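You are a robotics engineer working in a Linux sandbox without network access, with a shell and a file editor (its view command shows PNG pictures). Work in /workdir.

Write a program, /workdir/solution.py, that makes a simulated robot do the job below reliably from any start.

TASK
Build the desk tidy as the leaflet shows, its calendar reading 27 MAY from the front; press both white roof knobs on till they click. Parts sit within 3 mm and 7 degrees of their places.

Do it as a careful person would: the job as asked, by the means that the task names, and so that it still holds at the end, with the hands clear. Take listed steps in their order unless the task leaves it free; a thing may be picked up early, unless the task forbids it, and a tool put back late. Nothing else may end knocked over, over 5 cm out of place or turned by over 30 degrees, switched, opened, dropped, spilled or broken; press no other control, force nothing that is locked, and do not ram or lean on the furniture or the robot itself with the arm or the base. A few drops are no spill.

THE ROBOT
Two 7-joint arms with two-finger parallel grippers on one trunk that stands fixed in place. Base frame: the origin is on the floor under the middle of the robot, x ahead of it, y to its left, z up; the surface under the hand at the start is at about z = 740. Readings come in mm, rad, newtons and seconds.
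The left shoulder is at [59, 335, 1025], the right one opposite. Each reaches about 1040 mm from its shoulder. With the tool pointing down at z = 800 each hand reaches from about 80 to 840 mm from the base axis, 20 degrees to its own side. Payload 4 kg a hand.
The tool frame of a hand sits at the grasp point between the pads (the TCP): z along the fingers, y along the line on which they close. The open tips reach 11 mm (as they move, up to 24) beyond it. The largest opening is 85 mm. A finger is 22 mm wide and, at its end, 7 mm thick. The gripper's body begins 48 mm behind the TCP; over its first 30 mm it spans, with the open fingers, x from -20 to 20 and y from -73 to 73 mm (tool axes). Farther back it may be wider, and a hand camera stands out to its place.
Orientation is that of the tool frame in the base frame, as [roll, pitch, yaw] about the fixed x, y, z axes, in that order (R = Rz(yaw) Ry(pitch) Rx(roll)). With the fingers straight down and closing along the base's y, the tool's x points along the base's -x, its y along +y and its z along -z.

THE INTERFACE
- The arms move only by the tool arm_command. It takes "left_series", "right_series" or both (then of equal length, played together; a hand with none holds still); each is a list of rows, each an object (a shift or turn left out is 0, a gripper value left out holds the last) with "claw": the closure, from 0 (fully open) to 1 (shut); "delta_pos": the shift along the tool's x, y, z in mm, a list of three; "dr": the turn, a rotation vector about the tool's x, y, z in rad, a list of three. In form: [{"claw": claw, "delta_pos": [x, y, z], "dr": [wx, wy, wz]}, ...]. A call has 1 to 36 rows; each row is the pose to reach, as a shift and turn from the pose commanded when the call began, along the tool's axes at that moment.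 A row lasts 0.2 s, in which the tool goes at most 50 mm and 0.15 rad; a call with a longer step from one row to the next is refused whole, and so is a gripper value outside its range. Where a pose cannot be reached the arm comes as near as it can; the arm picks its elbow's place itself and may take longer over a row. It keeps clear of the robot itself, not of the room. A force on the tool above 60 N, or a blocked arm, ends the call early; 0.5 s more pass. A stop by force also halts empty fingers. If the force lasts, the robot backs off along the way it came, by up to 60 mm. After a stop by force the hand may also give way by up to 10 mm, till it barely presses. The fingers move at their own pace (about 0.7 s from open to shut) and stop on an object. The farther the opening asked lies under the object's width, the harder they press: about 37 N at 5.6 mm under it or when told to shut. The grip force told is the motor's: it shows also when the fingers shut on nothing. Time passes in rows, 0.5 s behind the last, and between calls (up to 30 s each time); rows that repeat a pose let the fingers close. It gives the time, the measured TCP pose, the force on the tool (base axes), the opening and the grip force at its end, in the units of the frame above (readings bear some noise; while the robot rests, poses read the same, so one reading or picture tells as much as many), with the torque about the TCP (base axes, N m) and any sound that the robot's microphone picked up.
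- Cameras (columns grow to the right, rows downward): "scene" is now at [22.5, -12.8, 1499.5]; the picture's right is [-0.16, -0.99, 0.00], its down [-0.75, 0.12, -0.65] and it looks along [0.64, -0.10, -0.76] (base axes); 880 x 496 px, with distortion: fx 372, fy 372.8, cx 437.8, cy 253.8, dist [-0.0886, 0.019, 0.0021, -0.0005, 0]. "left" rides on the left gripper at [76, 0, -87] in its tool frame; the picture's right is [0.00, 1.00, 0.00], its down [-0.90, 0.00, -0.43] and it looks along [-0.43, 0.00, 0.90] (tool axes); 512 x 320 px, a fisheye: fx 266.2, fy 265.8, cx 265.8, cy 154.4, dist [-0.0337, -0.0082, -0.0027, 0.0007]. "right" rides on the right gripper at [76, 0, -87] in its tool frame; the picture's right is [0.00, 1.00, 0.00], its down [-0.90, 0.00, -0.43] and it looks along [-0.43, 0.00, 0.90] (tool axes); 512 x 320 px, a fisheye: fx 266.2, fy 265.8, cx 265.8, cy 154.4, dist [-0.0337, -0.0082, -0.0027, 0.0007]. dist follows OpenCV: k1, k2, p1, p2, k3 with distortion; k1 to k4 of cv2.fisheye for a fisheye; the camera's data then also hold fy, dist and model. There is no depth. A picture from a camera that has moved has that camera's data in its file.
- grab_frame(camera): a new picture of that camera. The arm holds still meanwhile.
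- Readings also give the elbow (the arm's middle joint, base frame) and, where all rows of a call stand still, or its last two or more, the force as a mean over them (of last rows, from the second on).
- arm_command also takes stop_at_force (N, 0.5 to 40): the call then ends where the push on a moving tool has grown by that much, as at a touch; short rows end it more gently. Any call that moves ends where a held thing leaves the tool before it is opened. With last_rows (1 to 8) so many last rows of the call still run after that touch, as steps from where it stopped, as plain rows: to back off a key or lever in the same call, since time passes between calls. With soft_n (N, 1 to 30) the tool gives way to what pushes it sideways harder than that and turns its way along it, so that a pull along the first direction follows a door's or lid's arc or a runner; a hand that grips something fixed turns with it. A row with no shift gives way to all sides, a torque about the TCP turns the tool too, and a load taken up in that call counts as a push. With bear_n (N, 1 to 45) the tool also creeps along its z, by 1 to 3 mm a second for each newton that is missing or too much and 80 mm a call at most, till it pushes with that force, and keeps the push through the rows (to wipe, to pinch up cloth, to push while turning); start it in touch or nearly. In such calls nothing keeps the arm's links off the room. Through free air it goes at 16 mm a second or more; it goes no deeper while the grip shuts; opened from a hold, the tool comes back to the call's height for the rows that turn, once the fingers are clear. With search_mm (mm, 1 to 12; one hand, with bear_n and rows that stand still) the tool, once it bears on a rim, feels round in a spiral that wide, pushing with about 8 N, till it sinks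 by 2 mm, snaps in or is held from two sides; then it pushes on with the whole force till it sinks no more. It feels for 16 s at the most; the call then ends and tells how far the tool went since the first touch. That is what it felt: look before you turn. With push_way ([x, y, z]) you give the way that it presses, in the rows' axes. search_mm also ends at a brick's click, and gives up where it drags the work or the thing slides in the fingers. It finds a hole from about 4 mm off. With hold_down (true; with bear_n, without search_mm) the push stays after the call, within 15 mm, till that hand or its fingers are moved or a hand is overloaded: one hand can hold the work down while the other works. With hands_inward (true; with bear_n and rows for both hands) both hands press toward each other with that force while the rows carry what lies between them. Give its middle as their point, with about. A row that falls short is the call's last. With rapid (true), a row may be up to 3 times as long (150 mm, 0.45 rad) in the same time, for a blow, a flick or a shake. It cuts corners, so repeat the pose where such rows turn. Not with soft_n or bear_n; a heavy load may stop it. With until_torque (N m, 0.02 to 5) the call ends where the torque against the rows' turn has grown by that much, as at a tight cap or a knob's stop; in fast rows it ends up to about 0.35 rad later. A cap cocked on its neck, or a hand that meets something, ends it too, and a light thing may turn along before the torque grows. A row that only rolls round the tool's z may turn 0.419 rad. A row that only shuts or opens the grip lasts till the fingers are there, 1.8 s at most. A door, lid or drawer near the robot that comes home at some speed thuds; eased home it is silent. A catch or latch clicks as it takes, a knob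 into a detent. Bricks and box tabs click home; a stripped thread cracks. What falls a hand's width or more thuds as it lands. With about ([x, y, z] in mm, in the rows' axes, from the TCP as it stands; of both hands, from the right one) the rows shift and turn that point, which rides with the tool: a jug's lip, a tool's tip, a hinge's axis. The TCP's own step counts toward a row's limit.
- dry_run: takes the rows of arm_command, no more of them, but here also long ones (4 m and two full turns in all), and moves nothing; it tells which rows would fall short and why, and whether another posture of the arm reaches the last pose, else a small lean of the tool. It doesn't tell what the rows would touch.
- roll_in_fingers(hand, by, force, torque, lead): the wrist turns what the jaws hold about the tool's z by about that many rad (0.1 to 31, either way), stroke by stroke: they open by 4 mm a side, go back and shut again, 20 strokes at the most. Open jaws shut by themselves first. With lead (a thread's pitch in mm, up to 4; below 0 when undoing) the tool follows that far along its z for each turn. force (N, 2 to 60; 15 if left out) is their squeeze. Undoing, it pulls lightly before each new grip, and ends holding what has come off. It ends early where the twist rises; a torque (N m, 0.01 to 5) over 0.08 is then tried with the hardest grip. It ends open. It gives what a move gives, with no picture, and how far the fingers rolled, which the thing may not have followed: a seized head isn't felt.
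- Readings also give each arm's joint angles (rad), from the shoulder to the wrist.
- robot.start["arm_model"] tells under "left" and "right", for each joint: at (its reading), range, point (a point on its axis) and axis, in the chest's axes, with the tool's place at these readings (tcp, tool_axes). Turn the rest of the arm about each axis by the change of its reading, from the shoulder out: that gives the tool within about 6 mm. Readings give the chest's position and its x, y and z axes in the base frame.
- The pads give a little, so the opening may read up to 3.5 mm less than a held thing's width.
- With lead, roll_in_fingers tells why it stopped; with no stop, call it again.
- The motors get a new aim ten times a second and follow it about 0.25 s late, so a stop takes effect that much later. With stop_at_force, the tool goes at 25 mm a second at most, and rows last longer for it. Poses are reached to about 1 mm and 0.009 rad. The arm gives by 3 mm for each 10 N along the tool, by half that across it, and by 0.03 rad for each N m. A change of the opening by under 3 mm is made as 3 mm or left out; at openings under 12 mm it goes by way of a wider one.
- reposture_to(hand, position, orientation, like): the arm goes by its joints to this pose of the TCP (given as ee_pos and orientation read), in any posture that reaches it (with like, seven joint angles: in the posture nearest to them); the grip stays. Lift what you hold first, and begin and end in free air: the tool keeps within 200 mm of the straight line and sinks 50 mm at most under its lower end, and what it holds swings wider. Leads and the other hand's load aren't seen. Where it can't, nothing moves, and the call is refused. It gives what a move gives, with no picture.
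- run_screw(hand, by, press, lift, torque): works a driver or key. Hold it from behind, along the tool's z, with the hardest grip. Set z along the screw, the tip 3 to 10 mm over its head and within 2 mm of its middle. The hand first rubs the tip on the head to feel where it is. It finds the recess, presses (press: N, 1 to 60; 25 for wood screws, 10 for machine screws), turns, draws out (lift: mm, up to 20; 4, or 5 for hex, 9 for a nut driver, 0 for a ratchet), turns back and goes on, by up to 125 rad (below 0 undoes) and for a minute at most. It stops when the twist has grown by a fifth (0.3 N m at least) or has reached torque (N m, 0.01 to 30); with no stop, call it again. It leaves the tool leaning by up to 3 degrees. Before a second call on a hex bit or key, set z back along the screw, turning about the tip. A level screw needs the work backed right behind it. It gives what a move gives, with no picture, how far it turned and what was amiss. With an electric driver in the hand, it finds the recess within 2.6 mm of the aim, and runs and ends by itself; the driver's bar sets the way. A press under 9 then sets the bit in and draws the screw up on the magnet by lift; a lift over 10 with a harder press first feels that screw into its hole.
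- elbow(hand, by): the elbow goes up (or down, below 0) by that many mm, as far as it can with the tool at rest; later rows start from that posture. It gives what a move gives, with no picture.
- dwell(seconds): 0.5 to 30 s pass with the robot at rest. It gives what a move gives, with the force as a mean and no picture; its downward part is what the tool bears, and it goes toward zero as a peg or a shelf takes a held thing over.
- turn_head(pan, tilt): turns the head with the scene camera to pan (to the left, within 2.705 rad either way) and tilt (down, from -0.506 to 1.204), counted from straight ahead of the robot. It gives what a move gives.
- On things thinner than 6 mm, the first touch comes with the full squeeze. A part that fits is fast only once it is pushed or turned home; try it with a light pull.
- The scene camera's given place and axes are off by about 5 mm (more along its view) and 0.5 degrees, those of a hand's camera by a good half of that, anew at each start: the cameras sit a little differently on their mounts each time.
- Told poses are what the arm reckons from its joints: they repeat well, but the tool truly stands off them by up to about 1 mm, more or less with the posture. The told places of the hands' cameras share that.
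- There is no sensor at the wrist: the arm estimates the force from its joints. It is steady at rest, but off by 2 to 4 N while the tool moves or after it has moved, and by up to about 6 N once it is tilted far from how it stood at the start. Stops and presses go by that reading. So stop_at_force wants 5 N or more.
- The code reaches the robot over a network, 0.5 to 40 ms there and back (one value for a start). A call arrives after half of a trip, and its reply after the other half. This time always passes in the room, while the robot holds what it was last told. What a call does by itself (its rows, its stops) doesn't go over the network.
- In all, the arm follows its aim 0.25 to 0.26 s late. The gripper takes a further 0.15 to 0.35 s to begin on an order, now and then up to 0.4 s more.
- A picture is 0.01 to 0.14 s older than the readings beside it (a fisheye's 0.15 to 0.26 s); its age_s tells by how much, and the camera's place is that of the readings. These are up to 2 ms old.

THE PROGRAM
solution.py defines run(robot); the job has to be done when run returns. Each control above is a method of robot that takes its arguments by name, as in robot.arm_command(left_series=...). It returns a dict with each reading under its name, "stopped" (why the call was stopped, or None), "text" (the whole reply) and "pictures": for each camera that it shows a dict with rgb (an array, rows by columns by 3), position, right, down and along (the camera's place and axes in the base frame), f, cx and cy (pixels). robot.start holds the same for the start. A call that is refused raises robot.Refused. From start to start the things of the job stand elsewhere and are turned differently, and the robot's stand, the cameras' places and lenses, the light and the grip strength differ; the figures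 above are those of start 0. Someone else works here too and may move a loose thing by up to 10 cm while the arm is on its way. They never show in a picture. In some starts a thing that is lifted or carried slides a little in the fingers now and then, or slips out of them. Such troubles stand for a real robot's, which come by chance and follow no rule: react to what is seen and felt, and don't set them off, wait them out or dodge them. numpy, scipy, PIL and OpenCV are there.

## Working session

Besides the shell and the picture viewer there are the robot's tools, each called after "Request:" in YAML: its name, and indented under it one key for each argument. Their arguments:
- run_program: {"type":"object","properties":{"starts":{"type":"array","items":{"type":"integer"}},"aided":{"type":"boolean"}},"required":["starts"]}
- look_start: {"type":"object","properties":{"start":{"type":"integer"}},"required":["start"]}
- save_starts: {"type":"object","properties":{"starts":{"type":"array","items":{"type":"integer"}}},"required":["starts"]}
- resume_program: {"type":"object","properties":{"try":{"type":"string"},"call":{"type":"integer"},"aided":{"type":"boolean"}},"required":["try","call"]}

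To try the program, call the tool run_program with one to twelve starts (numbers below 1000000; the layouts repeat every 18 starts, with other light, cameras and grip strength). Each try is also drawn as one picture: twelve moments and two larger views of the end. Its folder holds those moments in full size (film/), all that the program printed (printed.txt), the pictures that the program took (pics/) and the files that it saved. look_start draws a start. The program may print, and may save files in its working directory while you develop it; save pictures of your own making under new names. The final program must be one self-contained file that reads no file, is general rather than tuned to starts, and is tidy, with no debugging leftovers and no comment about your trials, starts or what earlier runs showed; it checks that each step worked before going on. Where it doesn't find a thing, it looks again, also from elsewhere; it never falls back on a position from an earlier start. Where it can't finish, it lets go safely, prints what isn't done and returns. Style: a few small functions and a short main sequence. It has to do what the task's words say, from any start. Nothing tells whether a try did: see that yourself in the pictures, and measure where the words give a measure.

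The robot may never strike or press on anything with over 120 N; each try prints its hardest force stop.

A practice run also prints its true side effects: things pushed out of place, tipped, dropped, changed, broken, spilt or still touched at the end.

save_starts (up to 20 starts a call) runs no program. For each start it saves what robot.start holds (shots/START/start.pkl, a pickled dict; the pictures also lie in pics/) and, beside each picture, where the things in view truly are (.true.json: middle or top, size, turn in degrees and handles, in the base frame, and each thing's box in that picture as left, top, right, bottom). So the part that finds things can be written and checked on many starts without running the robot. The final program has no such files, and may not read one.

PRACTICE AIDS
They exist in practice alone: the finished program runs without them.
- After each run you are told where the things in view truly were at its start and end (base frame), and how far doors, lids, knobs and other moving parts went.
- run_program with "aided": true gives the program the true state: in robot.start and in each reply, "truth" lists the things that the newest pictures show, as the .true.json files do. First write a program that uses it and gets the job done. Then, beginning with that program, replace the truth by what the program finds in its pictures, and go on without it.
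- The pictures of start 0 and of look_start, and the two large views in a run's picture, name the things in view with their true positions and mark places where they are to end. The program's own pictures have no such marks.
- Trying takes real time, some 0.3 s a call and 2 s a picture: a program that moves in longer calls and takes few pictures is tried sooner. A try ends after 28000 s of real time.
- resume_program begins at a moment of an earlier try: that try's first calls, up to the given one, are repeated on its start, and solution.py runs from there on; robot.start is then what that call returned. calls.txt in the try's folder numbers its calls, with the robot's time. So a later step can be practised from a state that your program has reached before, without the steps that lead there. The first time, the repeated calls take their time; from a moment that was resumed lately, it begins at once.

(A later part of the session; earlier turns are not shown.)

View /tmp/a.png

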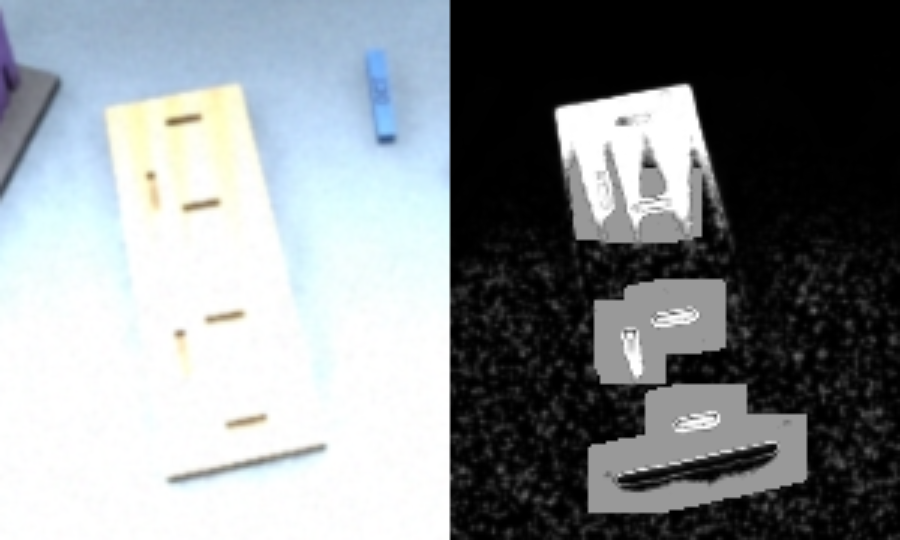

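```bash
cd /workdir/dev; wc -l src/*; cat src/50_find.py
```

```text
   104 src/00_head.py
   226 src/10_shape.py
    59 src/15_kit.py
   169 src/17_parts.py
   414 src/20_vision.py
   155 src/30_arm.py
   196 src/40_desk.py
   358 src/50_find.py
   261 src/60_plan.py
   535 src/70_job.py
  2477 total
# ---------------------------------------------------------------- finding things

def spot(desk, view, bodies, rest, headings, count=3, span=16, outline=None):
    """Likely poses for a body and its children anywhere on the table, as (score, pose), best first."""
    outline, known, found = outline or bodies[0].shape, desk.things(*bodies), []
    covered = np.maximum(view.cover([body for body in known if body is not desk.mat], 4),
                         view.cover(known, 15, ["paper"]))
    like = np.max([view.likeness(c) for c in set(outline.colours) - {None}], axis=0) * (1 - covered)
    rest = pose(-put(rest, outline.middle) * [1, 1, 0]) @ rest
    for _, place in blobs(view, like, outline, raised(rest, TABLE_TOP + 3), desk.table)[:count]:
        starts = [pose([*place[:2], desk.floor(place)], Z * a * DEG) @ rest for a in headings]
        score, T = search(view, bodies, starts, span, known)[0]
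        if not any(body.is_near(put(T, bodies[0].shape.middle), 4) for body in known if body is not desk.mat):
            found.append((score, T))
    return sorted(found, key=lambda f: -f[0])


def polish(desk, view, bodies, T):
    """Sets a body that stands level to the pose near T that suits one view best."""
    root, others = bodies[0], desk.things(*bodies)
    root.T = search(view, bodies, [turned(T, a * DEG) for a in (-4, -2, 0, 2, 4)], 12, others)[0][1]
    pivot = Body(None, pose(root.T[:3, 3]))
    models = [Body(body.shape, inv(pivot.T) @ body.T, pivot) for body in bodies]
    fit([view], models, {pivot: [5, 5, 0.1, 1e-4, 1e-4, 0.05]}, others, (3, 2, 1.5))
    root.T = models[0].T


def overview(desk, pan=-0.05):
    """A picture of the whole table from the head, with the arms out of the way."""
    for arm in desk.arms:
        desk.park(arm)
    desk.robot.turn_head(pan=pan, tilt=0.9)
    picture = desk.robot.grab_frame(camera="scene")["pictures"]["scene"]
    desk.head_turn = picture_pose(picture)[:3, :3]
    return View(picture, picture_pose(picture), desk.head, [arm.bodies(arm.T)[0] for arm in desk.arms])


def find_leaflet(desk, view):
    """Finds the leaflet that leans at the back, in a copy of the view that is rid of the fine print."""
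    plain, leaflet, results = copy.copy(view), desk.leaflet, []
    plain.rgb = cv2.morphologyEx(view.rgb, cv2.MORPH_CLOSE, np.ones((13, 13)))
    plain.logs, plain.maps, others = np.log(plain.rgb + 4), {}, desk.things(leaflet)
    for x, y in itertools.product((160, 200), (-30, 50, 130)):
        starts = [desk.table.T @ pose([x, y, 0], Z * a * DEG) @ spin(Y, 29.5 * DEG) for a in range(-9, 10, 3)]
        leaflet.T = search(plain, [leaflet], starts, 40, others)[0][1]
        edges = fit([plain], [leaflet], {leaflet: [8, 8, 0.1, 0.003, 0.01, 0.05]}, others, (6, 4, 2, 1.5))
        results.append((share(edges), leaflet.T))
    T = max(results, key=lambda r: r[0])[1]
    ray = T[:3, 3] - view.eye
    leaflet.T = pose(ray * (TABLE_TOP - T[2, 3]) / ray[2]) @ T


def spot_anew(desk, view, *groups):
    """Finds groups of bodies, each (bodies, height, headings, outline), at different places; tells whether all show."""
    found = [spot(desk, view, bodies, pose(Z * height), headings, 2 * len(groups), 30, outline)
             for bodies, height, headings, outline in groups]
    choices = [choice for choice in itertools.product(*found) if all(score > 0.03 for score, _ in choice)
               and all(apart(A, B)[0] > 70 for (_, A), (_, B) in itertools.combinations(choice, 2))]
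    for (bodies, *_), (_, T) in zip(groups, max(choices, key=lambda choice: sum(s for s, _ in choice), default=())):
        polish(desk, view, bodies, T)
    return bool(choices)


def find_furniture(desk, view):
    """Finds the table, the mat, the rack, the base, the back wall and the leaflet; tells whether all were seen."""
    table, rack, wall = desk.table, desk.rack, desk.parts["back wall"]
    table.T = search(view, [table], [pose([x, y, TABLE_TOP]) for x in (570, 650, 730) for y in (-80, 0, 80)], 44)[0][1]
    fit([view], [table], {table: [20, 20, 0.1, 1e-4, 1e-4, 0.01], desk.head: [4, 4, 6, 0.008, 0.008, 0.008]})
    racked = [Body(desk.parts[name].shape, T, rack) for name, T in RACKED.items()]
    load = Shape([(-120, 110, -92, 38, 0, 70, colour) for colour in ("teal", "purple", "yellow", "pink")])
    if not (spot_anew(desk, view, ([desk.mat], 0, range(-12, 13, 3), None))
            and spot_anew(desk, view, ([rack, *racked], 12, range(-135, -44, 5), load))):
        return False
    for name, body in zip(RACKED, racked):
        desk.parts[name].T = desk.parts[name].home = body.T
    if not spot_anew(desk, view, ([wall, Body(STAND, np.eye(4), wall)], 12, range(-130, -50, 4), None),
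                     ([desk.base], 13, range(0, 180, 4), None)):
        return False
    desk.stand.T = wall.home = wall.T
    find_leaflet(desk, view)
    return True


def headings_for(shape):
    return [0] if shape is KNOB else range(0, 90 if np.ptp(shape.size) == 0 else 360, 10)


def survey(desk):
    """Finds everything roughly with the head's camera."""
    for pan in (-0.05, 0.15, -0.25):
        view = overview(desk, pan)
        if find_furniture(desk, view):
            return find_loose(desk, view)
    raise Trouble("the kit is not in sight")


def find_loose(desk, view):
    """Finds the parts that lie about, plain colours before those that could be mistaken."""
    loose = [part for part in desk.parts.values() if part.home is None and not part.placed]
    for part in loose:
        part.local = None
    loose.sort(key=lambda p: (p.shape.colours[-1] not in ("pink", "green", "blue"), -p.shape.size[:2].prod()))
    for part in loose:
        found = spot(desk, view, [part], part.shape.rests[0], headings_for(part.shape), 4)
        if found and found[0][0] > 0.02:
            polish(desk, view, [part], found[0][1])


Fitted = namedtuple("Fitted", "edges least count hue T")


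def refine(views, shape, T, pivot, leeway, others=()):
    """Fits a shape to the views from pose T, moving it about a pivot; gives its mean and least share of edges."""
    pivot = Body(None, pivot)
    model = Body(shape, inv(pivot.T) @ T, pivot)
    leeway = leeway[:3] + [1e-4] * 3 if shape is KNOB else leeway
    fit(views, [model], {pivot: leeway}, others, (6, 5, 4, 3, 2, 2, 1.5, 1.5))
    points = [fit([view], [model], {pivot: STILL}, others, (1.5,)) for view in views]
    shares, count = [share(p) for p in points], sum(len(p[0]) for p in points)
    return Fitted(np.mean(shares), min(shares), count, hue_share(views, model, others), model.T)


def bedded(desk, shape, T):
    """The pose nearest to T in which a shape lies flat on the table or the mat."""
    rest, middle = max(shape.rests, key=lambda R: R[2, :3] @ T[2, :3]), put(T, shape.middle)
    M = T @ inv(rest)
    flat = spin(Z, np.arctan2(M[1, 0] - M[0, 1], M[0, 0] + M[1, 1])) @ rest
    return pose([*(middle - put(flat, shape.middle))[:2], desk.floor(middle)]) @ flat


def settle(desk, views, part, guesses):
    """Fits a part to the views from each guess, resting firmly if it may; keeps the best pose if it is a good one."""
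    def fits(T):
        racked, found = part.is_racked(T), []
        firm, lean = (raised(T, part.home[2, 3] - T[2, 3]), 0.04) if racked else (bedded(desk, shape, T), 0.001)
        for U, leeway, bonus in ((T, [5, 5, 5, 0.04, 0.04, 0.1], 0),
                                 (firm, [5, 5, 0.1, lean, lean, 0.1], 0.08 + 0.1 * (shape is KNOB))):
            if misfit(U, T) < 20:
                result = refine(views, shape, U, pose(put(U, shape.middle)), leeway, desk.things(part))
                sound = put(result.T, shape.hull)[:, 2].min() > TABLE_TOP - 2.5
                found.append((sound * (result.edges + bonus) * result.count ** 0.4 * (result.hue + 0.6), result))
        return found

    def best_of(poses, *rivals):
        return max([*rivals, *(pair for T in poses for pair in fits(T))], key=lambda pair: pair[0])

    shape = part.shape
    if shape is KNOB:
        views, guesses = [view.shadowless() for view in views], [pose(T[:3, 3], Z * heading(T)) for T in guesses]
    best = best_of(guesses)
    if 0.35 * (shape is not KNOB) < best[1].edges < 0.8:
        best = best_of([best[1].T @ pose(4 * kick) for kick in np.r_[AXES, -AXES]], best)
    if best[1].edges > 0.35 and not part.is_racked(best[1].T):
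        best = best_of([best[1].T @ S for S in shape.flips[0]], best)
    merit, (edges, least, _, hue, T) = best
    NOTE("settle", part.name, edges, least, hue, put(T, shape.middle), T[2, :3])
    if not merit or least < 0.25 or edges + np.clip(2 * hue, 0.35 * (shape in (DRAWER, SHELF, ROOF)), 0.5) < 1.05:
        return False
    twins = [T, *(T @ S for S in shape.flips[1] if not part.prints)]
    part.parent, part.local = None, max(twins, key=lambda U: U[2, 2] > -0.1)
    return True


def read_prints(desk, views, part):
    """Turns a bar's or a cube's pose to the one that its printed faces show, if they are clear; tells if they are."""
    ways = CUBE_WAYS if np.ptp(part.shape.size) == 0 else BAR_WAYS
    scores = [legibility(views, Body(part.shape, part.T @ S), part.prints, desk.things(part)) for S in ways]
    second, best = np.sort(scores)[-2:]
    NOTE("prints", part.name, best, second, np.argmax(scores))
    if best < max(second + 0.25, 0.3):
        return False
    part.T = part.T @ ways[np.argmax(scores)]
    return True


def recognise(desk, views, part):
    """Measures a part that is in the views near where it is believed to be."""
    wobble = [0] if part.shape is KNOB else range(-6, 7, 3) if part.racked else range(-18, 19, 6)
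    flips = [S for S in part.shape.flips[0] if S[2, 2] > 0 and not part.racked]
    starts = [turned(part.T @ S, a * DEG, part.shape.middle) for S in [np.eye(4), *flips] for a in wobble]
    newest = [view.shadowless() if part.shape is KNOB else view for view in views[:2]]
    return settle(desk, views, part, [search(view, [part], starts, 24, desk.things(part))[0][1] for view in newest])


def handiest(desk, point):
    """The arm to look at a point with."""
    return min(desk.arms, key=lambda arm: np.linalg.norm((point - arm.shoulder)[:2]) + 80 * (arm.aim is arm.rest))


def looks_at(desk, arm, body, distance, variety=1.0):
    """Takes the hand to one viewpoint of a body after another, passing over those that it cannot get to."""
    for T in itertools.islice(desk.viewpoints(arm, body, distance, variety), 7):
        if desk.reaches(arm, T):
            yield T


def views_of(desk, body, distance, count):
    """Pictures of a body, or of a point, from well different sides."""
    body = body if isinstance(body, Body) else Body(KNOB, pose(body))
    arm = handiest(desk, body.middle)
    for _ in itertools.islice(looks_at(desk, arm, body, distance, 1.5), count):
        yield desk.look(arm)


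def lookouts(desk, near):
    """Ever wider views of the table: about a point, from the head, then all over with the hands."""
    if near is not None:
        yield from views_of(desk, np.r_[near[:2], TABLE_TOP + 30], 290, 2)
    yield overview(desk)
    for y, x in itertools.product((-450, -230, 0, 230, 450), (-280, -70, 140)):
        yield from views_of(desk, put(desk.table.T, [x, y, 30]), 300, 1)


def sightings(desk, part, view, known):
    """The places where a view shows something like a missing part, as (score, place), best first."""
    like = np.max([view.unexplained(colour, known) for colour in set(part.shape.faces[1])], axis=0)
    return blobs(view, like, part.shape, raised(part.shape.rests[0], TABLE_TOP + 3), desk.table)


def most_promising(part, sighted, visited, known):
    """The place that shows best, on the whole, in those of the (view, sightings) that take it in, as (score, place)."""
    def is_at(place):
        return np.linalg.norm((places - place)[:, :2], axis=1) < 30

    places = np.array([place for _, peaks in sighted for _, place in peaks[:6]]).reshape(-1, 3)
    scores = np.array([np.max([np.zeros(len(places)), *(score * is_at(place) for score, place in peaks)], 0)
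                       for _, peaks in sighted])
    in_sight = (scores > 0) | [view.sees(places, known) for view, _ in sighted]
    promise = scores.sum(0) / (in_sight.sum(0) + 1) / 2 ** sum(map(is_at, visited))
    if part.lost_at is not None:
        promise *= 1 + np.exp(-((places - part.lost_at)[:, :2] ** 2).sum(1) / 130 ** 2)
    return max(zip(promise, places), key=lambda pair: pair[0], default=(0, None))


def rummage(desk, part, views):
    """Looks for a part that is not where it was, and measures it however it lies; gives the views of it.

    After each wide view the most promising place is looked at closely: a plain one at once, faint ones last.
    """
    part.parent, part.local, sighted, visited = None, None, [], []
    known = [body for body in desk.things(part) if body.shape is not KNOB or part.shape is KNOB]
    for wide in itertools.chain(views, lookouts(desk, part.lost_at), [None] * 10):
        sighted += [(wide, sightings(desk, part, wide, known))] if wide else []
        promise, place = most_promising(part, sighted, visited, known)
        NOTE("promise", promise, place)
        if promise <= (0.1 if wide else 0):
            continue
        visited, views = [*visited, place], []
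        for view in views_of(desk, place + 15 * Z, 170 + min(part.shape.size.max(), 140) / 1.5, 4):
            views.append(view)
            sighted.append((view, sightings(desk, part, view, known)))
            guesses = locate(views, part.shape, place, desk.table, known, len(visited))
            if not guesses:
                break
            if len(views) > 2 and settle(desk, views, part, guesses):
                return views
    raise Trouble(f"the {part.name} is not to be found")


def find(desk, part):
    """Measures where and how a part lies, looking further afield if need be; gives the views of it.

    Another part that was believed to lie in that very spot counts as not found.
    """
    views, seen = [], False
    if part.local is not None:
        arm, part.lost_at = handiest(desk, part.middle), part.middle
        for _ in itertools.islice(looks_at(desk, arm, part, 160 + part.shape.size.max() / 2), 2):
            views = desk.stereo(arm) + views
            seen = recognise(desk, views, part)
            if seen or hue_share(views, part, desk.things(part)) < 0.1:
                break
    views = views if seen else rummage(desk, part, views[:1])
    for other in desk.things(part, *desk.tidy()):
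        if isinstance(other, Part) and part.is_near(other.middle, 3):
            other.local = None
    more = views_of(desk, part, 170, 4)
    while part.prints and not read_prints(desk, views, part):
        views = [next(more, None), *views]
        if not views[0]:
            raise Mishap("its faces cannot be read")
    return views


def measure_tidy(desk, views, camera=None):
    """Fits the base with its parts, or with a camera's mount, to the views; gives the share of edges that agree."""
    tidy = desk.tidy()
    for part in tidy[1:]:
        part.local = part.seat
    free = {desk.base: LEVEL, camera: MOUNT} if camera else {desk.base: [4, 4, 0.5, 0.002, 0.002, 0.04]}
    others = desk.things(*tidy)
    fit(views, tidy, free, others, (10, 8, 6, 5, 4, 3) if camera else (5, 4, 3))
    edges = fit(views, tidy, {**free, **{part: [0.15] * 3 + [0.003] * 3 for part in tidy[1:]}}, others, (2, 1.5, 1.5))
    NOTE("tidy", share(edges), np.round([share([e]) for e in edges], 1), desk.base.T[:3, 3], heading(desk.base.T) / DEG)
    return share(edges)


def search_tidy(desk, view, T):
    """The pose near T at which the tidy best suits a view."""
    tidy = desk.tidy()
    return search(view, tidy, [turned(T, a * DEG) for a in range(-6, 7, 2)], 24, desk.things(*tidy))[0][1]


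def follow_tidy(desk, views):
    """Measures the tidy, which may have been nudged; tells whether it shows in the views."""
    before = desk.base.T
    results = [(measure_tidy(desk, views), desk.base.T)]
    if results[0][0] > 0.72:
        return True
    for T in search_tidy(desk, views[0], before), *(before @ pose(6 * way) for way in (X, -X, Y, -Y)):
        desk.base.T = T
        results.append((measure_tidy(desk, views) - 0.03, desk.base.T))
    edges, T = max(results, key=lambda r: r[0])
    desk.base.T = T if edges > 0.5 else before
    return edges > 0.5 and measure_tidy(desk, views) > 0.5


def calibrate(desk, arm):
    """Measures the base, which may lie either way round, and how a hand's camera sits on its mount."""
    for _ in range(3):
        tour = sorted(itertools.islice(desk.viewpoints(arm, desk.base, 240, 4), 5), key=lambda T: arm.posture(T)[6])
        views, results = [desk.look(arm) for T in tour if desk.reaches(arm, T)], [(0, None, None)]
        for T in (desk.base.T, turned(desk.base.T, np.pi)) if len(views) > 2 else ():
            desk.base.T = search_tidy(desk, views[0], T)
            results.append((measure_tidy(desk, views, arm.camera), desk.base.T, arm.camera.local))
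            arm.camera.local = np.eye(4)
        edges, T, mount = max(results, key=lambda r: r[0])
        if edges > 0.6:
            desk.base.T, arm.camera.local = T, mount
            NOTE("mount", arm.name, len(views), twist(arm.camera.T) / [1, 1, 1, DEG, DEG, DEG])
            return
        spot_tidy(desk)
    raise Trouble("the base is not to be found")


def correct_survey(desk, shift):
    """Shifts all that only the head's camera has seen by the error that it made on the base."""
    if np.linalg.norm(shift) < 25:
        desk.head.local = desk.head.local @ pose(shift @ desk.head_turn)
        for body in [desk.table, *desk.things(desk.base)]:
            body.T = pose(shift) @ body.T


def check_tidy(desk, views):
    """Measures the tidy in the views, or else finds out where it has gone."""
    if not follow_tidy(desk, views):
        spot_tidy(desk)
        raise Mishap("the tidy is no longer where it was")


def spot_tidy(desk):
    """Finds the tidy anew, roughly, with the head's camera."""
    view, tidy = overview(desk), desk.tidy()
    starts = [pose([x, y, 0]) @ turned(desk.base.T, a * DEG)
              for x in (-70, 0, 70) for y in (-70, 0, 70) for a in range(-40, 41, 8)]
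    polish(desk, view, tidy, search(view, tidy, starts, 36, desk.things(*tidy))[0][1])
```

```bash
cd /workdir/dev; cat src/40_desk.py src/30_arm.py
```

```text
# ---------------------------------------------------------------- the desk: what is where, and moving about

STILL = [0.01] * 3 + [1e-4] * 3
LEVEL = [4, 4, 0.01, 1e-4, 1e-4, 0.04]
MOUNT = [3, 3, 5, 0.0015, 0.0015, 0.0015]


class Desk:
    """Both arms, and all that is known to stand on the table."""

    def __init__(self, robot):
        self.robot, self.head, self.head_turn = robot, Camera(), np.eye(3)
        self.arms = [Arm(robot, name) for name in HANDS]
        self.table, self.leaflet, self.mat, self.rack, self.stand, self.base = (
            Body(shape) for shape in (TABLE, LEAFLET, MAT, RACK, STAND, BASE))
        self.walls = Body(WALLS, np.eye(4), self.table)
        self.parts = {part.name: part for part in kit()}

    def other(self, arm):
        return self.arms[arm is self.arms[0]]

    @property
    def clicks(self):
        return sum(arm.clicks for arm in self.arms)

    def tidy(self):
        return [self.base, *(part for part in self.parts.values() if part.placed)]

    def things(self, *without):
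        """What stands on the table, as far as it has been found."""
        every = [self.leaflet, self.mat, self.rack, self.stand, self.base, *self.parts.values()]
        without = [*without, *(arm.held for arm in self.arms)]
        return [body for body in every if body.local is not None and body not in without]

    def goal(self, part):
        under = self.parts.get(part.on)
        return (under.T @ inv(under.place) if under else self.base.T) @ part.place

    def floor(self, point):
        """The height of the table, or of the mat on it, under a point."""
        on_mat = self.mat.local is not None and MAT.holds(put(inv(self.mat.T), point) * [1, 1, 0] + Z)
        return TABLE_TOP + MAT.hi[2] * on_mat

    def room(self, bodies, *without, enough=25.0):
        """The least distance from the bodies to anything in the room."""
        fixed = [self.table, self.walls] if self.table.local is not None else []
        return min(body.clearance(self.things(*without) + fixed, enough) for body in bodies)

    def free_space(self, *without):
        """A function that tells how far points on the table are from its edge and from the things on it."""
        cell, corner = 3, self.table.T[:2, 3] - 900
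        free = np.zeros((600, 600), np.uint8)
        for body in [self.table, *self.things(*without)]:
            outline = (put(body.T, body.shape.corners)[:, :2] - corner) / cell
            cv2.fillConvexPoly(free, cv2.convexHull(outline.round().astype(np.int32)), int(body is self.table))
        gaps = cell * cv2.distanceTransform(free, cv2.DIST_L2, 5).T
        return lambda points: gaps[tuple(np.moveaxis((points[..., :2] - corner) / cell + 0.5, -1, 0).astype(int))]

    def headroom(self, shape, T, *without, gap=15.0):
        """How far a shape at T has to rise till it can be carried off."""
        for rise in range(150, -1, -3):
            if self.room([Body(shape, raised(T, rise))], *without, enough=gap) < gap:
                return rise + 3
        return 0

    def lift(self, part):
        """How far a part is to be lifted to be over its neighbours."""
        near = [body for body in self.things(part, self.leaflet) if part.clearance([body], 45) < 45]
        top = max([TABLE_TOP, *(put(body.T, body.shape.corners)[:, 2].max() for body in near)])
        return max(top - put(part.T, part.shape.corners)[:, 2].min() + 15, 35)

    def arm_room(self, arm, q, width=None, enough=25.0):
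        """The least room that an arm has at joint angles q; it keeps a wider berth of the other arm."""
        if np.isnan(q).any():
            return -np.inf
        limbs, others = arm.limbs(q, width), self.other(arm).limbs(self.other(arm).q)
        enough = min(limb.clearance(others, 1.6 * enough) for limb in limbs) / 1.6
        return self.room(limbs, enough=enough)

    def crowds(self, arm, T):
        """Whether an arm with its tool at T comes near the other one at its rest."""
        other = self.other(arm)
        others = other.limbs(other.posture(other.rest))[:3]
        return min(limb.clearance(others, 40) for limb in arm.limbs(np.nan_to_num(arm.posture(T)))) < 40

    def judge_route(self, arm, route):
        """How much more room than it should a route by the joints leaves, and whether it is safe at all.

        The arm may come close to things only over the two ends of the route.
        """
        joints = np.array([arm.q, *map(arm.posture, route)])
        if np.isnan(joints).any():
            return -np.inf, False
        counts = (np.abs(np.diff(joints, axis=0)) @ [25, 25, 10, 20, 12, 12, 6]).astype(int) + 3
        steps = np.vstack([np.linspace(a, b, count) for a, b, count in zip(joints, joints[1:], counts)])
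        rooms = np.array([self.arm_room(arm, q) for q in steps])
        places = np.array([arm.chain(q)[2][:2, 3] for q in steps])
        ramps = [rooms[end] + np.linalg.norm(places - places[end], axis=1) / 5 for end in (0, -1)]
        wanted = np.minimum(np.min(ramps, 0), 22) - 4
        return (rooms - wanted).min(), (rooms >= np.minimum(wanted, 3)).all()

    def route(self, arm, T):
        """The poses by which a hand gets to T over whatever is in the way, if it can."""
        def drawn_back(U, inward, back):
            return pose(unit((arm.shoulder - U[:3, 3]) * [1, 1, 0]) * inward) @ U @ pose(-Z * back)

        found = []
        for (inward, back), height in itertools.product(((0, 0), (0, 110), (90, 0)), (0, 860, 910, 960, 1010, 1070)):
            ends = [U if U is arm.rest else drawn_back(U, inward, back) for U in (arm.aim, T)]
            route = [arm.lifted(U, max(height, U[2, 3])) for U in ends if inward or back or U[2, 3] < height] + [T]
            spare, safe = self.judge_route(arm, route)
            if safe:
                found.append((spare, route))
            if spare >= 0:
                break
        NOTE("travel", arm.name, spare, [(round(float(s), 1), len(r)) for s, r in found])
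        return max(found, key=lambda f: f[0], default=(0, []))[1]

    def travel(self, arm, T, width=None):
        """Takes the hand through free air to T; an idle other arm makes way first."""
        if T is not arm.rest:
            self.make_way(arm)
        if width is not None and abs(arm.width - width) > 3:
            arm.grip(width)
        route = self.route(arm, T)
        if not route:
            if arm.aim[2, 3] < 880:
                arm.move(raised(arm.aim, 25), step=5, stop_at_force=15)
            raise Mishap(f"the {arm.name} arm has no free way")
        for U in route:
            arm.jump(U)

    def reaches(self, arm, T):
        """Tries to take the open hand to a viewpoint; tells whether it got there."""
        try:
            self.travel(arm, T, OPEN)
        except Mishap:
            NOTE("viewpoint", arm.name, arm.stop)
            return False
        return True

    def park(self, arm):
        if arm.aim is not arm.rest:
            self.travel(arm, arm.rest)
            arm.aim = arm.rest

    def make_way(self, arm):
        if not self.other(arm).held:
            self.park(self.other(arm))

    def viewpoints(self, arm, body, distance, variety=1.0, keep_off=()):
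        """Tool poses from which the hand's camera sees a body well, each as unlike those before it as is handy."""
        self.make_way(arm)
        other = self.other(arm)
        ranges, bearings, slants, rolls = (1, 1.15, 1.3, 1.5), range(0, 360, 20), (15, 33, 48, 62), range(0, 360, 30)
        choices = np.array(list(itertools.product(ranges, rolls, slants, bearings)))
        eyes = np.tile(np.eye(4), (len(choices), 1, 1))
        eyes[:, :3, :3] = Rotation.from_euler("ZYZ", choices[:, [3, 2, 1]] - [0, 180, 0], degrees=True).as_matrix()
        eyes[:, :3, 3] = body.middle - eyes[:, :3, 2] * distance * choices[:, :1]
        shown = np.resize(body.exposure(eyes[:72, :3, 3], [*self.things(body), other.bodies(other.T)[0]]), len(eyes))
        tools = eyes @ inv(arm.mount)
        joints = arm.posture(tools)
        costs = (0.5 * arm.strain(tools) + 0.3 * arm.detour(tools) + 2 * (1 + tools[:, 2, 2])
                 + 4 * choices[:, 0] + abs(choices[:, 2] - 33) / 40 + 8 * (1 - np.minimum(shown, 0.8)) ** 2)
        costs[~(joints[:, 5] > 0.35) | (tools[:, 2, 2] > -0.5) | (shown < 0.1)] = np.inf
        novelty = np.full(len(tools), 1.7)
        while costs.min() < np.inf:
            i = np.argmin(costs - variety * novelty)
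            T, costs[i] = tools[i], np.inf
            if arm.bodies(T, OPEN)[0].clearance(keep_off, 35) >= 35 and self.arm_room(arm, joints[i], OPEN, 28) >= 28:
                yield T
                novelty = np.minimum(novelty, Rotation.from_matrix(T[:3, :3].T @ tools[:, :3, :3]).magnitude())

    def stereo(self, arm, baseline=50):
        """Two pictures: one from here and one from a step aside."""
        views = [self.look(arm)]
        steps = [pose(put(spin(Z, a * DEG), X * baseline) + 10 * Z) @ arm.aim for a in range(0, 360, 45)]
        across = [abs((T[:3, 3] - arm.aim[:3, 3]) @ arm.aim[:3, 1]) / baseline for T in steps]
        costs = [arm.strain(T) - self.arm_room(arm, arm.posture(T)) / 2 - 3 * a for T, a in zip(steps, across)]
        if min(costs) < 0:
            arm.move(steps[np.argmin(costs)])
            views.append(self.look(arm))
        return views

    def look(self, arm):
        """A picture from a hand's camera."""
        arm.read(self.robot.dwell(seconds=0.5))
        self.other(arm).read(arm.reply)
        for each in self.arms:
            each.check_hold()
        picture = self.robot.grab_frame(camera=arm.name)["pictures"][arm.name]
        hands = [Body(gripper(round(a.width), 1), a.T) for a in self.arms]
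        loads = [Body(a.held.shape, a.held.T) for a in self.arms if a.held]
        return View(picture, arm.T @ arm.mount, arm.camera, hands, loads)


# ---------------------------------------------------------------- the arms

UPPER_ARM, FOREARM, HAND = 420.8, 314.3, 309.5
JOINT_LOW = np.array([-2.9, -1.9, -3.0, 0.16, -1.75, -1.95, -2.8])
JOINT_HIGH = np.array([2.9, 1.9, 3.0, 2.42, 1.75, 1.95, 2.8])
OPEN = 85
BACK_OFF = 70
LINKS = [Shape([], blunt=[(-50, 50, -50, 50, -40, length + 40, None)]) for length in (UPPER_ARM, FOREARM)]


class Arm:
    """One arm with its gripper and camera."""

    def __init__(self, robot, name):
        self.robot, self.name = robot, name
        self.side = 1 if name == "left" else -1
        self.signs = np.array([-self.side, 1, self.side, 1, self.side, 1, self.side])
        self.shoulder = np.array(robot.start["chest position"]) + [60, 330 * self.side, 0]
        self.rest = aimed([210, 410 * self.side, 1050], -Z, -Y)
        self.clicks = 0
        self.read(robot.start)
        self.aim, self.held, self.span = self.T, None, 0
        self.mount = inv(self.T) @ picture_pose(robot.start["pictures"][name])
        self.camera = Camera()

    def read(self, reply):
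        turn = Rotation.from_euler("xyz", reply[self.name + "_orientation"]).as_matrix()
        self.T = pose(reply[self.name + "_ee_pos"], turn)
        self.q = np.array(reply[self.name + "_joint angles"]) * self.signs
        self.width = reply[self.name + "_grip_width"]
        self.force = np.array(reply[self.name + "_contact_force"])
        self.stop, self.reply = reply.get("stopped"), reply
        self.clicks += any(sound in str(reply.get("heard")) for sound in ("click", "snap"))

    def posture(self, T):
        """Joint angles with the elbow up for one pose or many; NaN where they would near a limit or the head."""
        wrist = T[..., :3, 3] - HAND * T[..., :3, 2]
        d = wrist - self.shoulder
        span = np.linalg.norm(d, axis=-1)
        bend = np.arccos(np.clip((span ** 2 - UPPER_ARM ** 2 - FOREARM ** 2) / (2 * UPPER_ARM * FOREARM), -1, 1))
        lean = np.arccos(d[..., 2] / span) - np.arctan2(FOREARM * np.sin(bend), UPPER_ARM + FOREARM * np.cos(bend))
        swing = np.arctan2(d[..., 1], d[..., 0])
        forearm = Rotation.from_euler("ZY", np.c_[swing.ravel(), np.ravel(lean + bend)]).inv().as_matrix()
        M = forearm.reshape(T[..., :3, :3].shape) @ T[..., :3, :3] * [-1, -1, 1]
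        s = np.where(M[..., 0, 2] > 0, 1, -1)
        q = np.stack([swing, lean, 0 * s, bend, np.arctan2(s * M[..., 1, 2], s * M[..., 0, 2]),
                      s * np.arccos(np.clip(M[..., 2, 2], -1, 1)), np.arctan2(s * M[..., 2, 1], -s * M[..., 2, 0])], -1)
        ok = ((q > JOINT_LOW) & (q < JOINT_HIGH)).all(-1) & (np.abs(q[..., 5]) > 0.25)
        ok &= np.hypot(wrist[..., 0] + 60, wrist[..., 1]) > 140
        return np.where(ok[..., None], q, np.nan)

    def chain(self, q):
        """The poses of the upper arm, the forearm and the tool at joint angles q."""
        upper = pose(self.shoulder) @ spin(Z, q[0]) @ spin(Y, q[1]) @ spin(Z, q[2])
        fore = upper @ pose(Z * UPPER_ARM, Y * q[3])
        return upper, fore, fore @ pose(Z * FOREARM, Z * q[4]) @ spin(Y, q[5]) @ pose(Z * HAND, Z * (q[6] + np.pi))

    def strain(self, T):
        """How awkward poses are for this arm; infinite where they are out of reach."""
        bend, roll, pitch, twirl = np.moveaxis(self.posture(T)[..., 3:], -1, 0)
        over = [0.3 - bend, 0.6 - bend, bend - 2.1, abs(roll) - 0.6, 0.7 - pitch, pitch - 1.7, abs(twirl) - 1.9]
        cost = np.maximum(np.stack(over, -1), 0) @ [20, 4, 3, 1, 2, 4, 1] + 0.1 * abs(twirl)
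        return np.nan_to_num(cost, nan=np.inf, posinf=np.inf)

    def detour(self, T):
        """The largest joint turn from here to each pose."""
        return np.nan_to_num(np.abs(self.posture(T) - self.q).max(-1))

    def lifted(self, T, height):
        """The pose raised to a height, and shifted toward the shoulder or away if it must be."""
        inward = unit((self.shoulder - T[:3, 3]) * [1, 1, 0])
        tries = [pose(inward * d + Z * (height - T[2, 3])) @ T for d in (0, 30, -30, 60, -60, 100, 150)]
        return next((U for U in tries if self.strain(U) < np.inf), T)

    def bodies(self, T, width=None):
        """The hand and what it holds, with the tool at T."""
        hand = Body(gripper(round(self.width if width is None else width)), T)
        return [hand, Body(self.held.shape, T @ self.held.local)] if self.held else [hand]

    def limbs(self, q, width=None):
        """The whole arm at joint angles q."""
        *links, tool = self.chain(q)
        return [*map(Body, LINKS, links), *self.bodies(tool, width)]

    def jump(self, T, q=None, splits=3):
        """Goes by the joints, through free air; a way that the robot refuses is taken in halves."""
        q = self.posture(T) if q is None else q
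        try:
            self.read(self.robot.reposture_to(hand=self.name, position=T[:3, 3].tolist(),
                                              orientation=Rotation.from_matrix(T[:3, :3]).as_euler("xyz").tolist(),
                                              like=(q * self.signs).tolist()))
        except self.robot.Refused:
            if not splits:
                raise Mishap(f"the {self.name} arm finds no way") from None
            half = (self.q + q) / 2
            self.jump(self.chain(half)[2], half, splits - 1)
            return self.jump(T, q, splits - 1)
        self.aim = self.T if self.stop else T
        self.check_hold()
        if self.stop:
            raise Mishap(f"the {self.name} arm was stopped")

    def move(self, *poses, step=30.0, width=None, **options):
        """Goes straight from pose to pose; returns whether the last one was reached without a stop."""
        path = [self.aim]
        for T in poses:
            distance, angle = apart(path[-1], T)
            path += between(path[-1], T, int(max(distance / step, angle / min(0.1, step / 80))) + 1)
        claw = {} if width is None else {"claw": float(np.clip(1 - width / OPEN, 0, 1))}
        for i in range(0, len(path) - 1, 36):
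            leg = path[i:i + 37]
            shifts = [twist(inv(self.aim) @ T).tolist() for T in leg[1:]]
            rows = [{"delta_pos": d[:3], "dr": d[3:], **claw} for d in shifts]
            self.read(self.robot.arm_command(**{self.name + "_series": rows}, **options))
            if "out of reach" in self.reply["text"] and misfit(self.T, leg[-1]) > 4:
                self.stop = self.stop or "out of reach"
            if self.stop:
                line = [T for A, B in zip(leg, leg[1:]) for T in between(A, B, 20)]
                self.aim = min(line, key=lambda T: np.linalg.norm(T[:3] - self.T[:3]))
                self.aim = self.aim if apart(self.aim, self.T)[0] < 3 else self.T
                break
            self.aim = leg[-1]
        self.check_hold()
        return not self.stop

    def feel(self, *poses, force=10):
        """Goes slowly, and stops at a touch."""
        return self.move(*poses, step=2.5, stop_at_force=force)

    def press(self, force):
        """Presses straight down till it bears with a force."""
        self.move(raised(self.aim, -32), step=1.6, stop_at_force=force)

    def drag(self, shift):
        """Goes down till it touches, and then sideways while it bears down lightly."""
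        self.feel(raised(self.aim, -14), force=7)
        self.move(self.aim, self.aim, pose(shift) @ self.aim, step=4, bear_n=10, push_way=(-self.aim[2, :3]).tolist())
        self.aim = self.T

    def check_hold(self):
        """Notices the loss of the held part, which is then looked for under the hand."""
        part = self.held
        if part and ("left the tool" in (self.stop or "") or self.width < max(self.span - 4, 1)):
            self.release()
            part.local, part.lost_at = None, part.middle
            raise Mishap("it slipped out of the fingers")

    def release(self):
        part, self.held = self.held, None
        part.parent, part.local = None, part.T

    def grip(self, width):
        self.move(self.aim, width=width)
```

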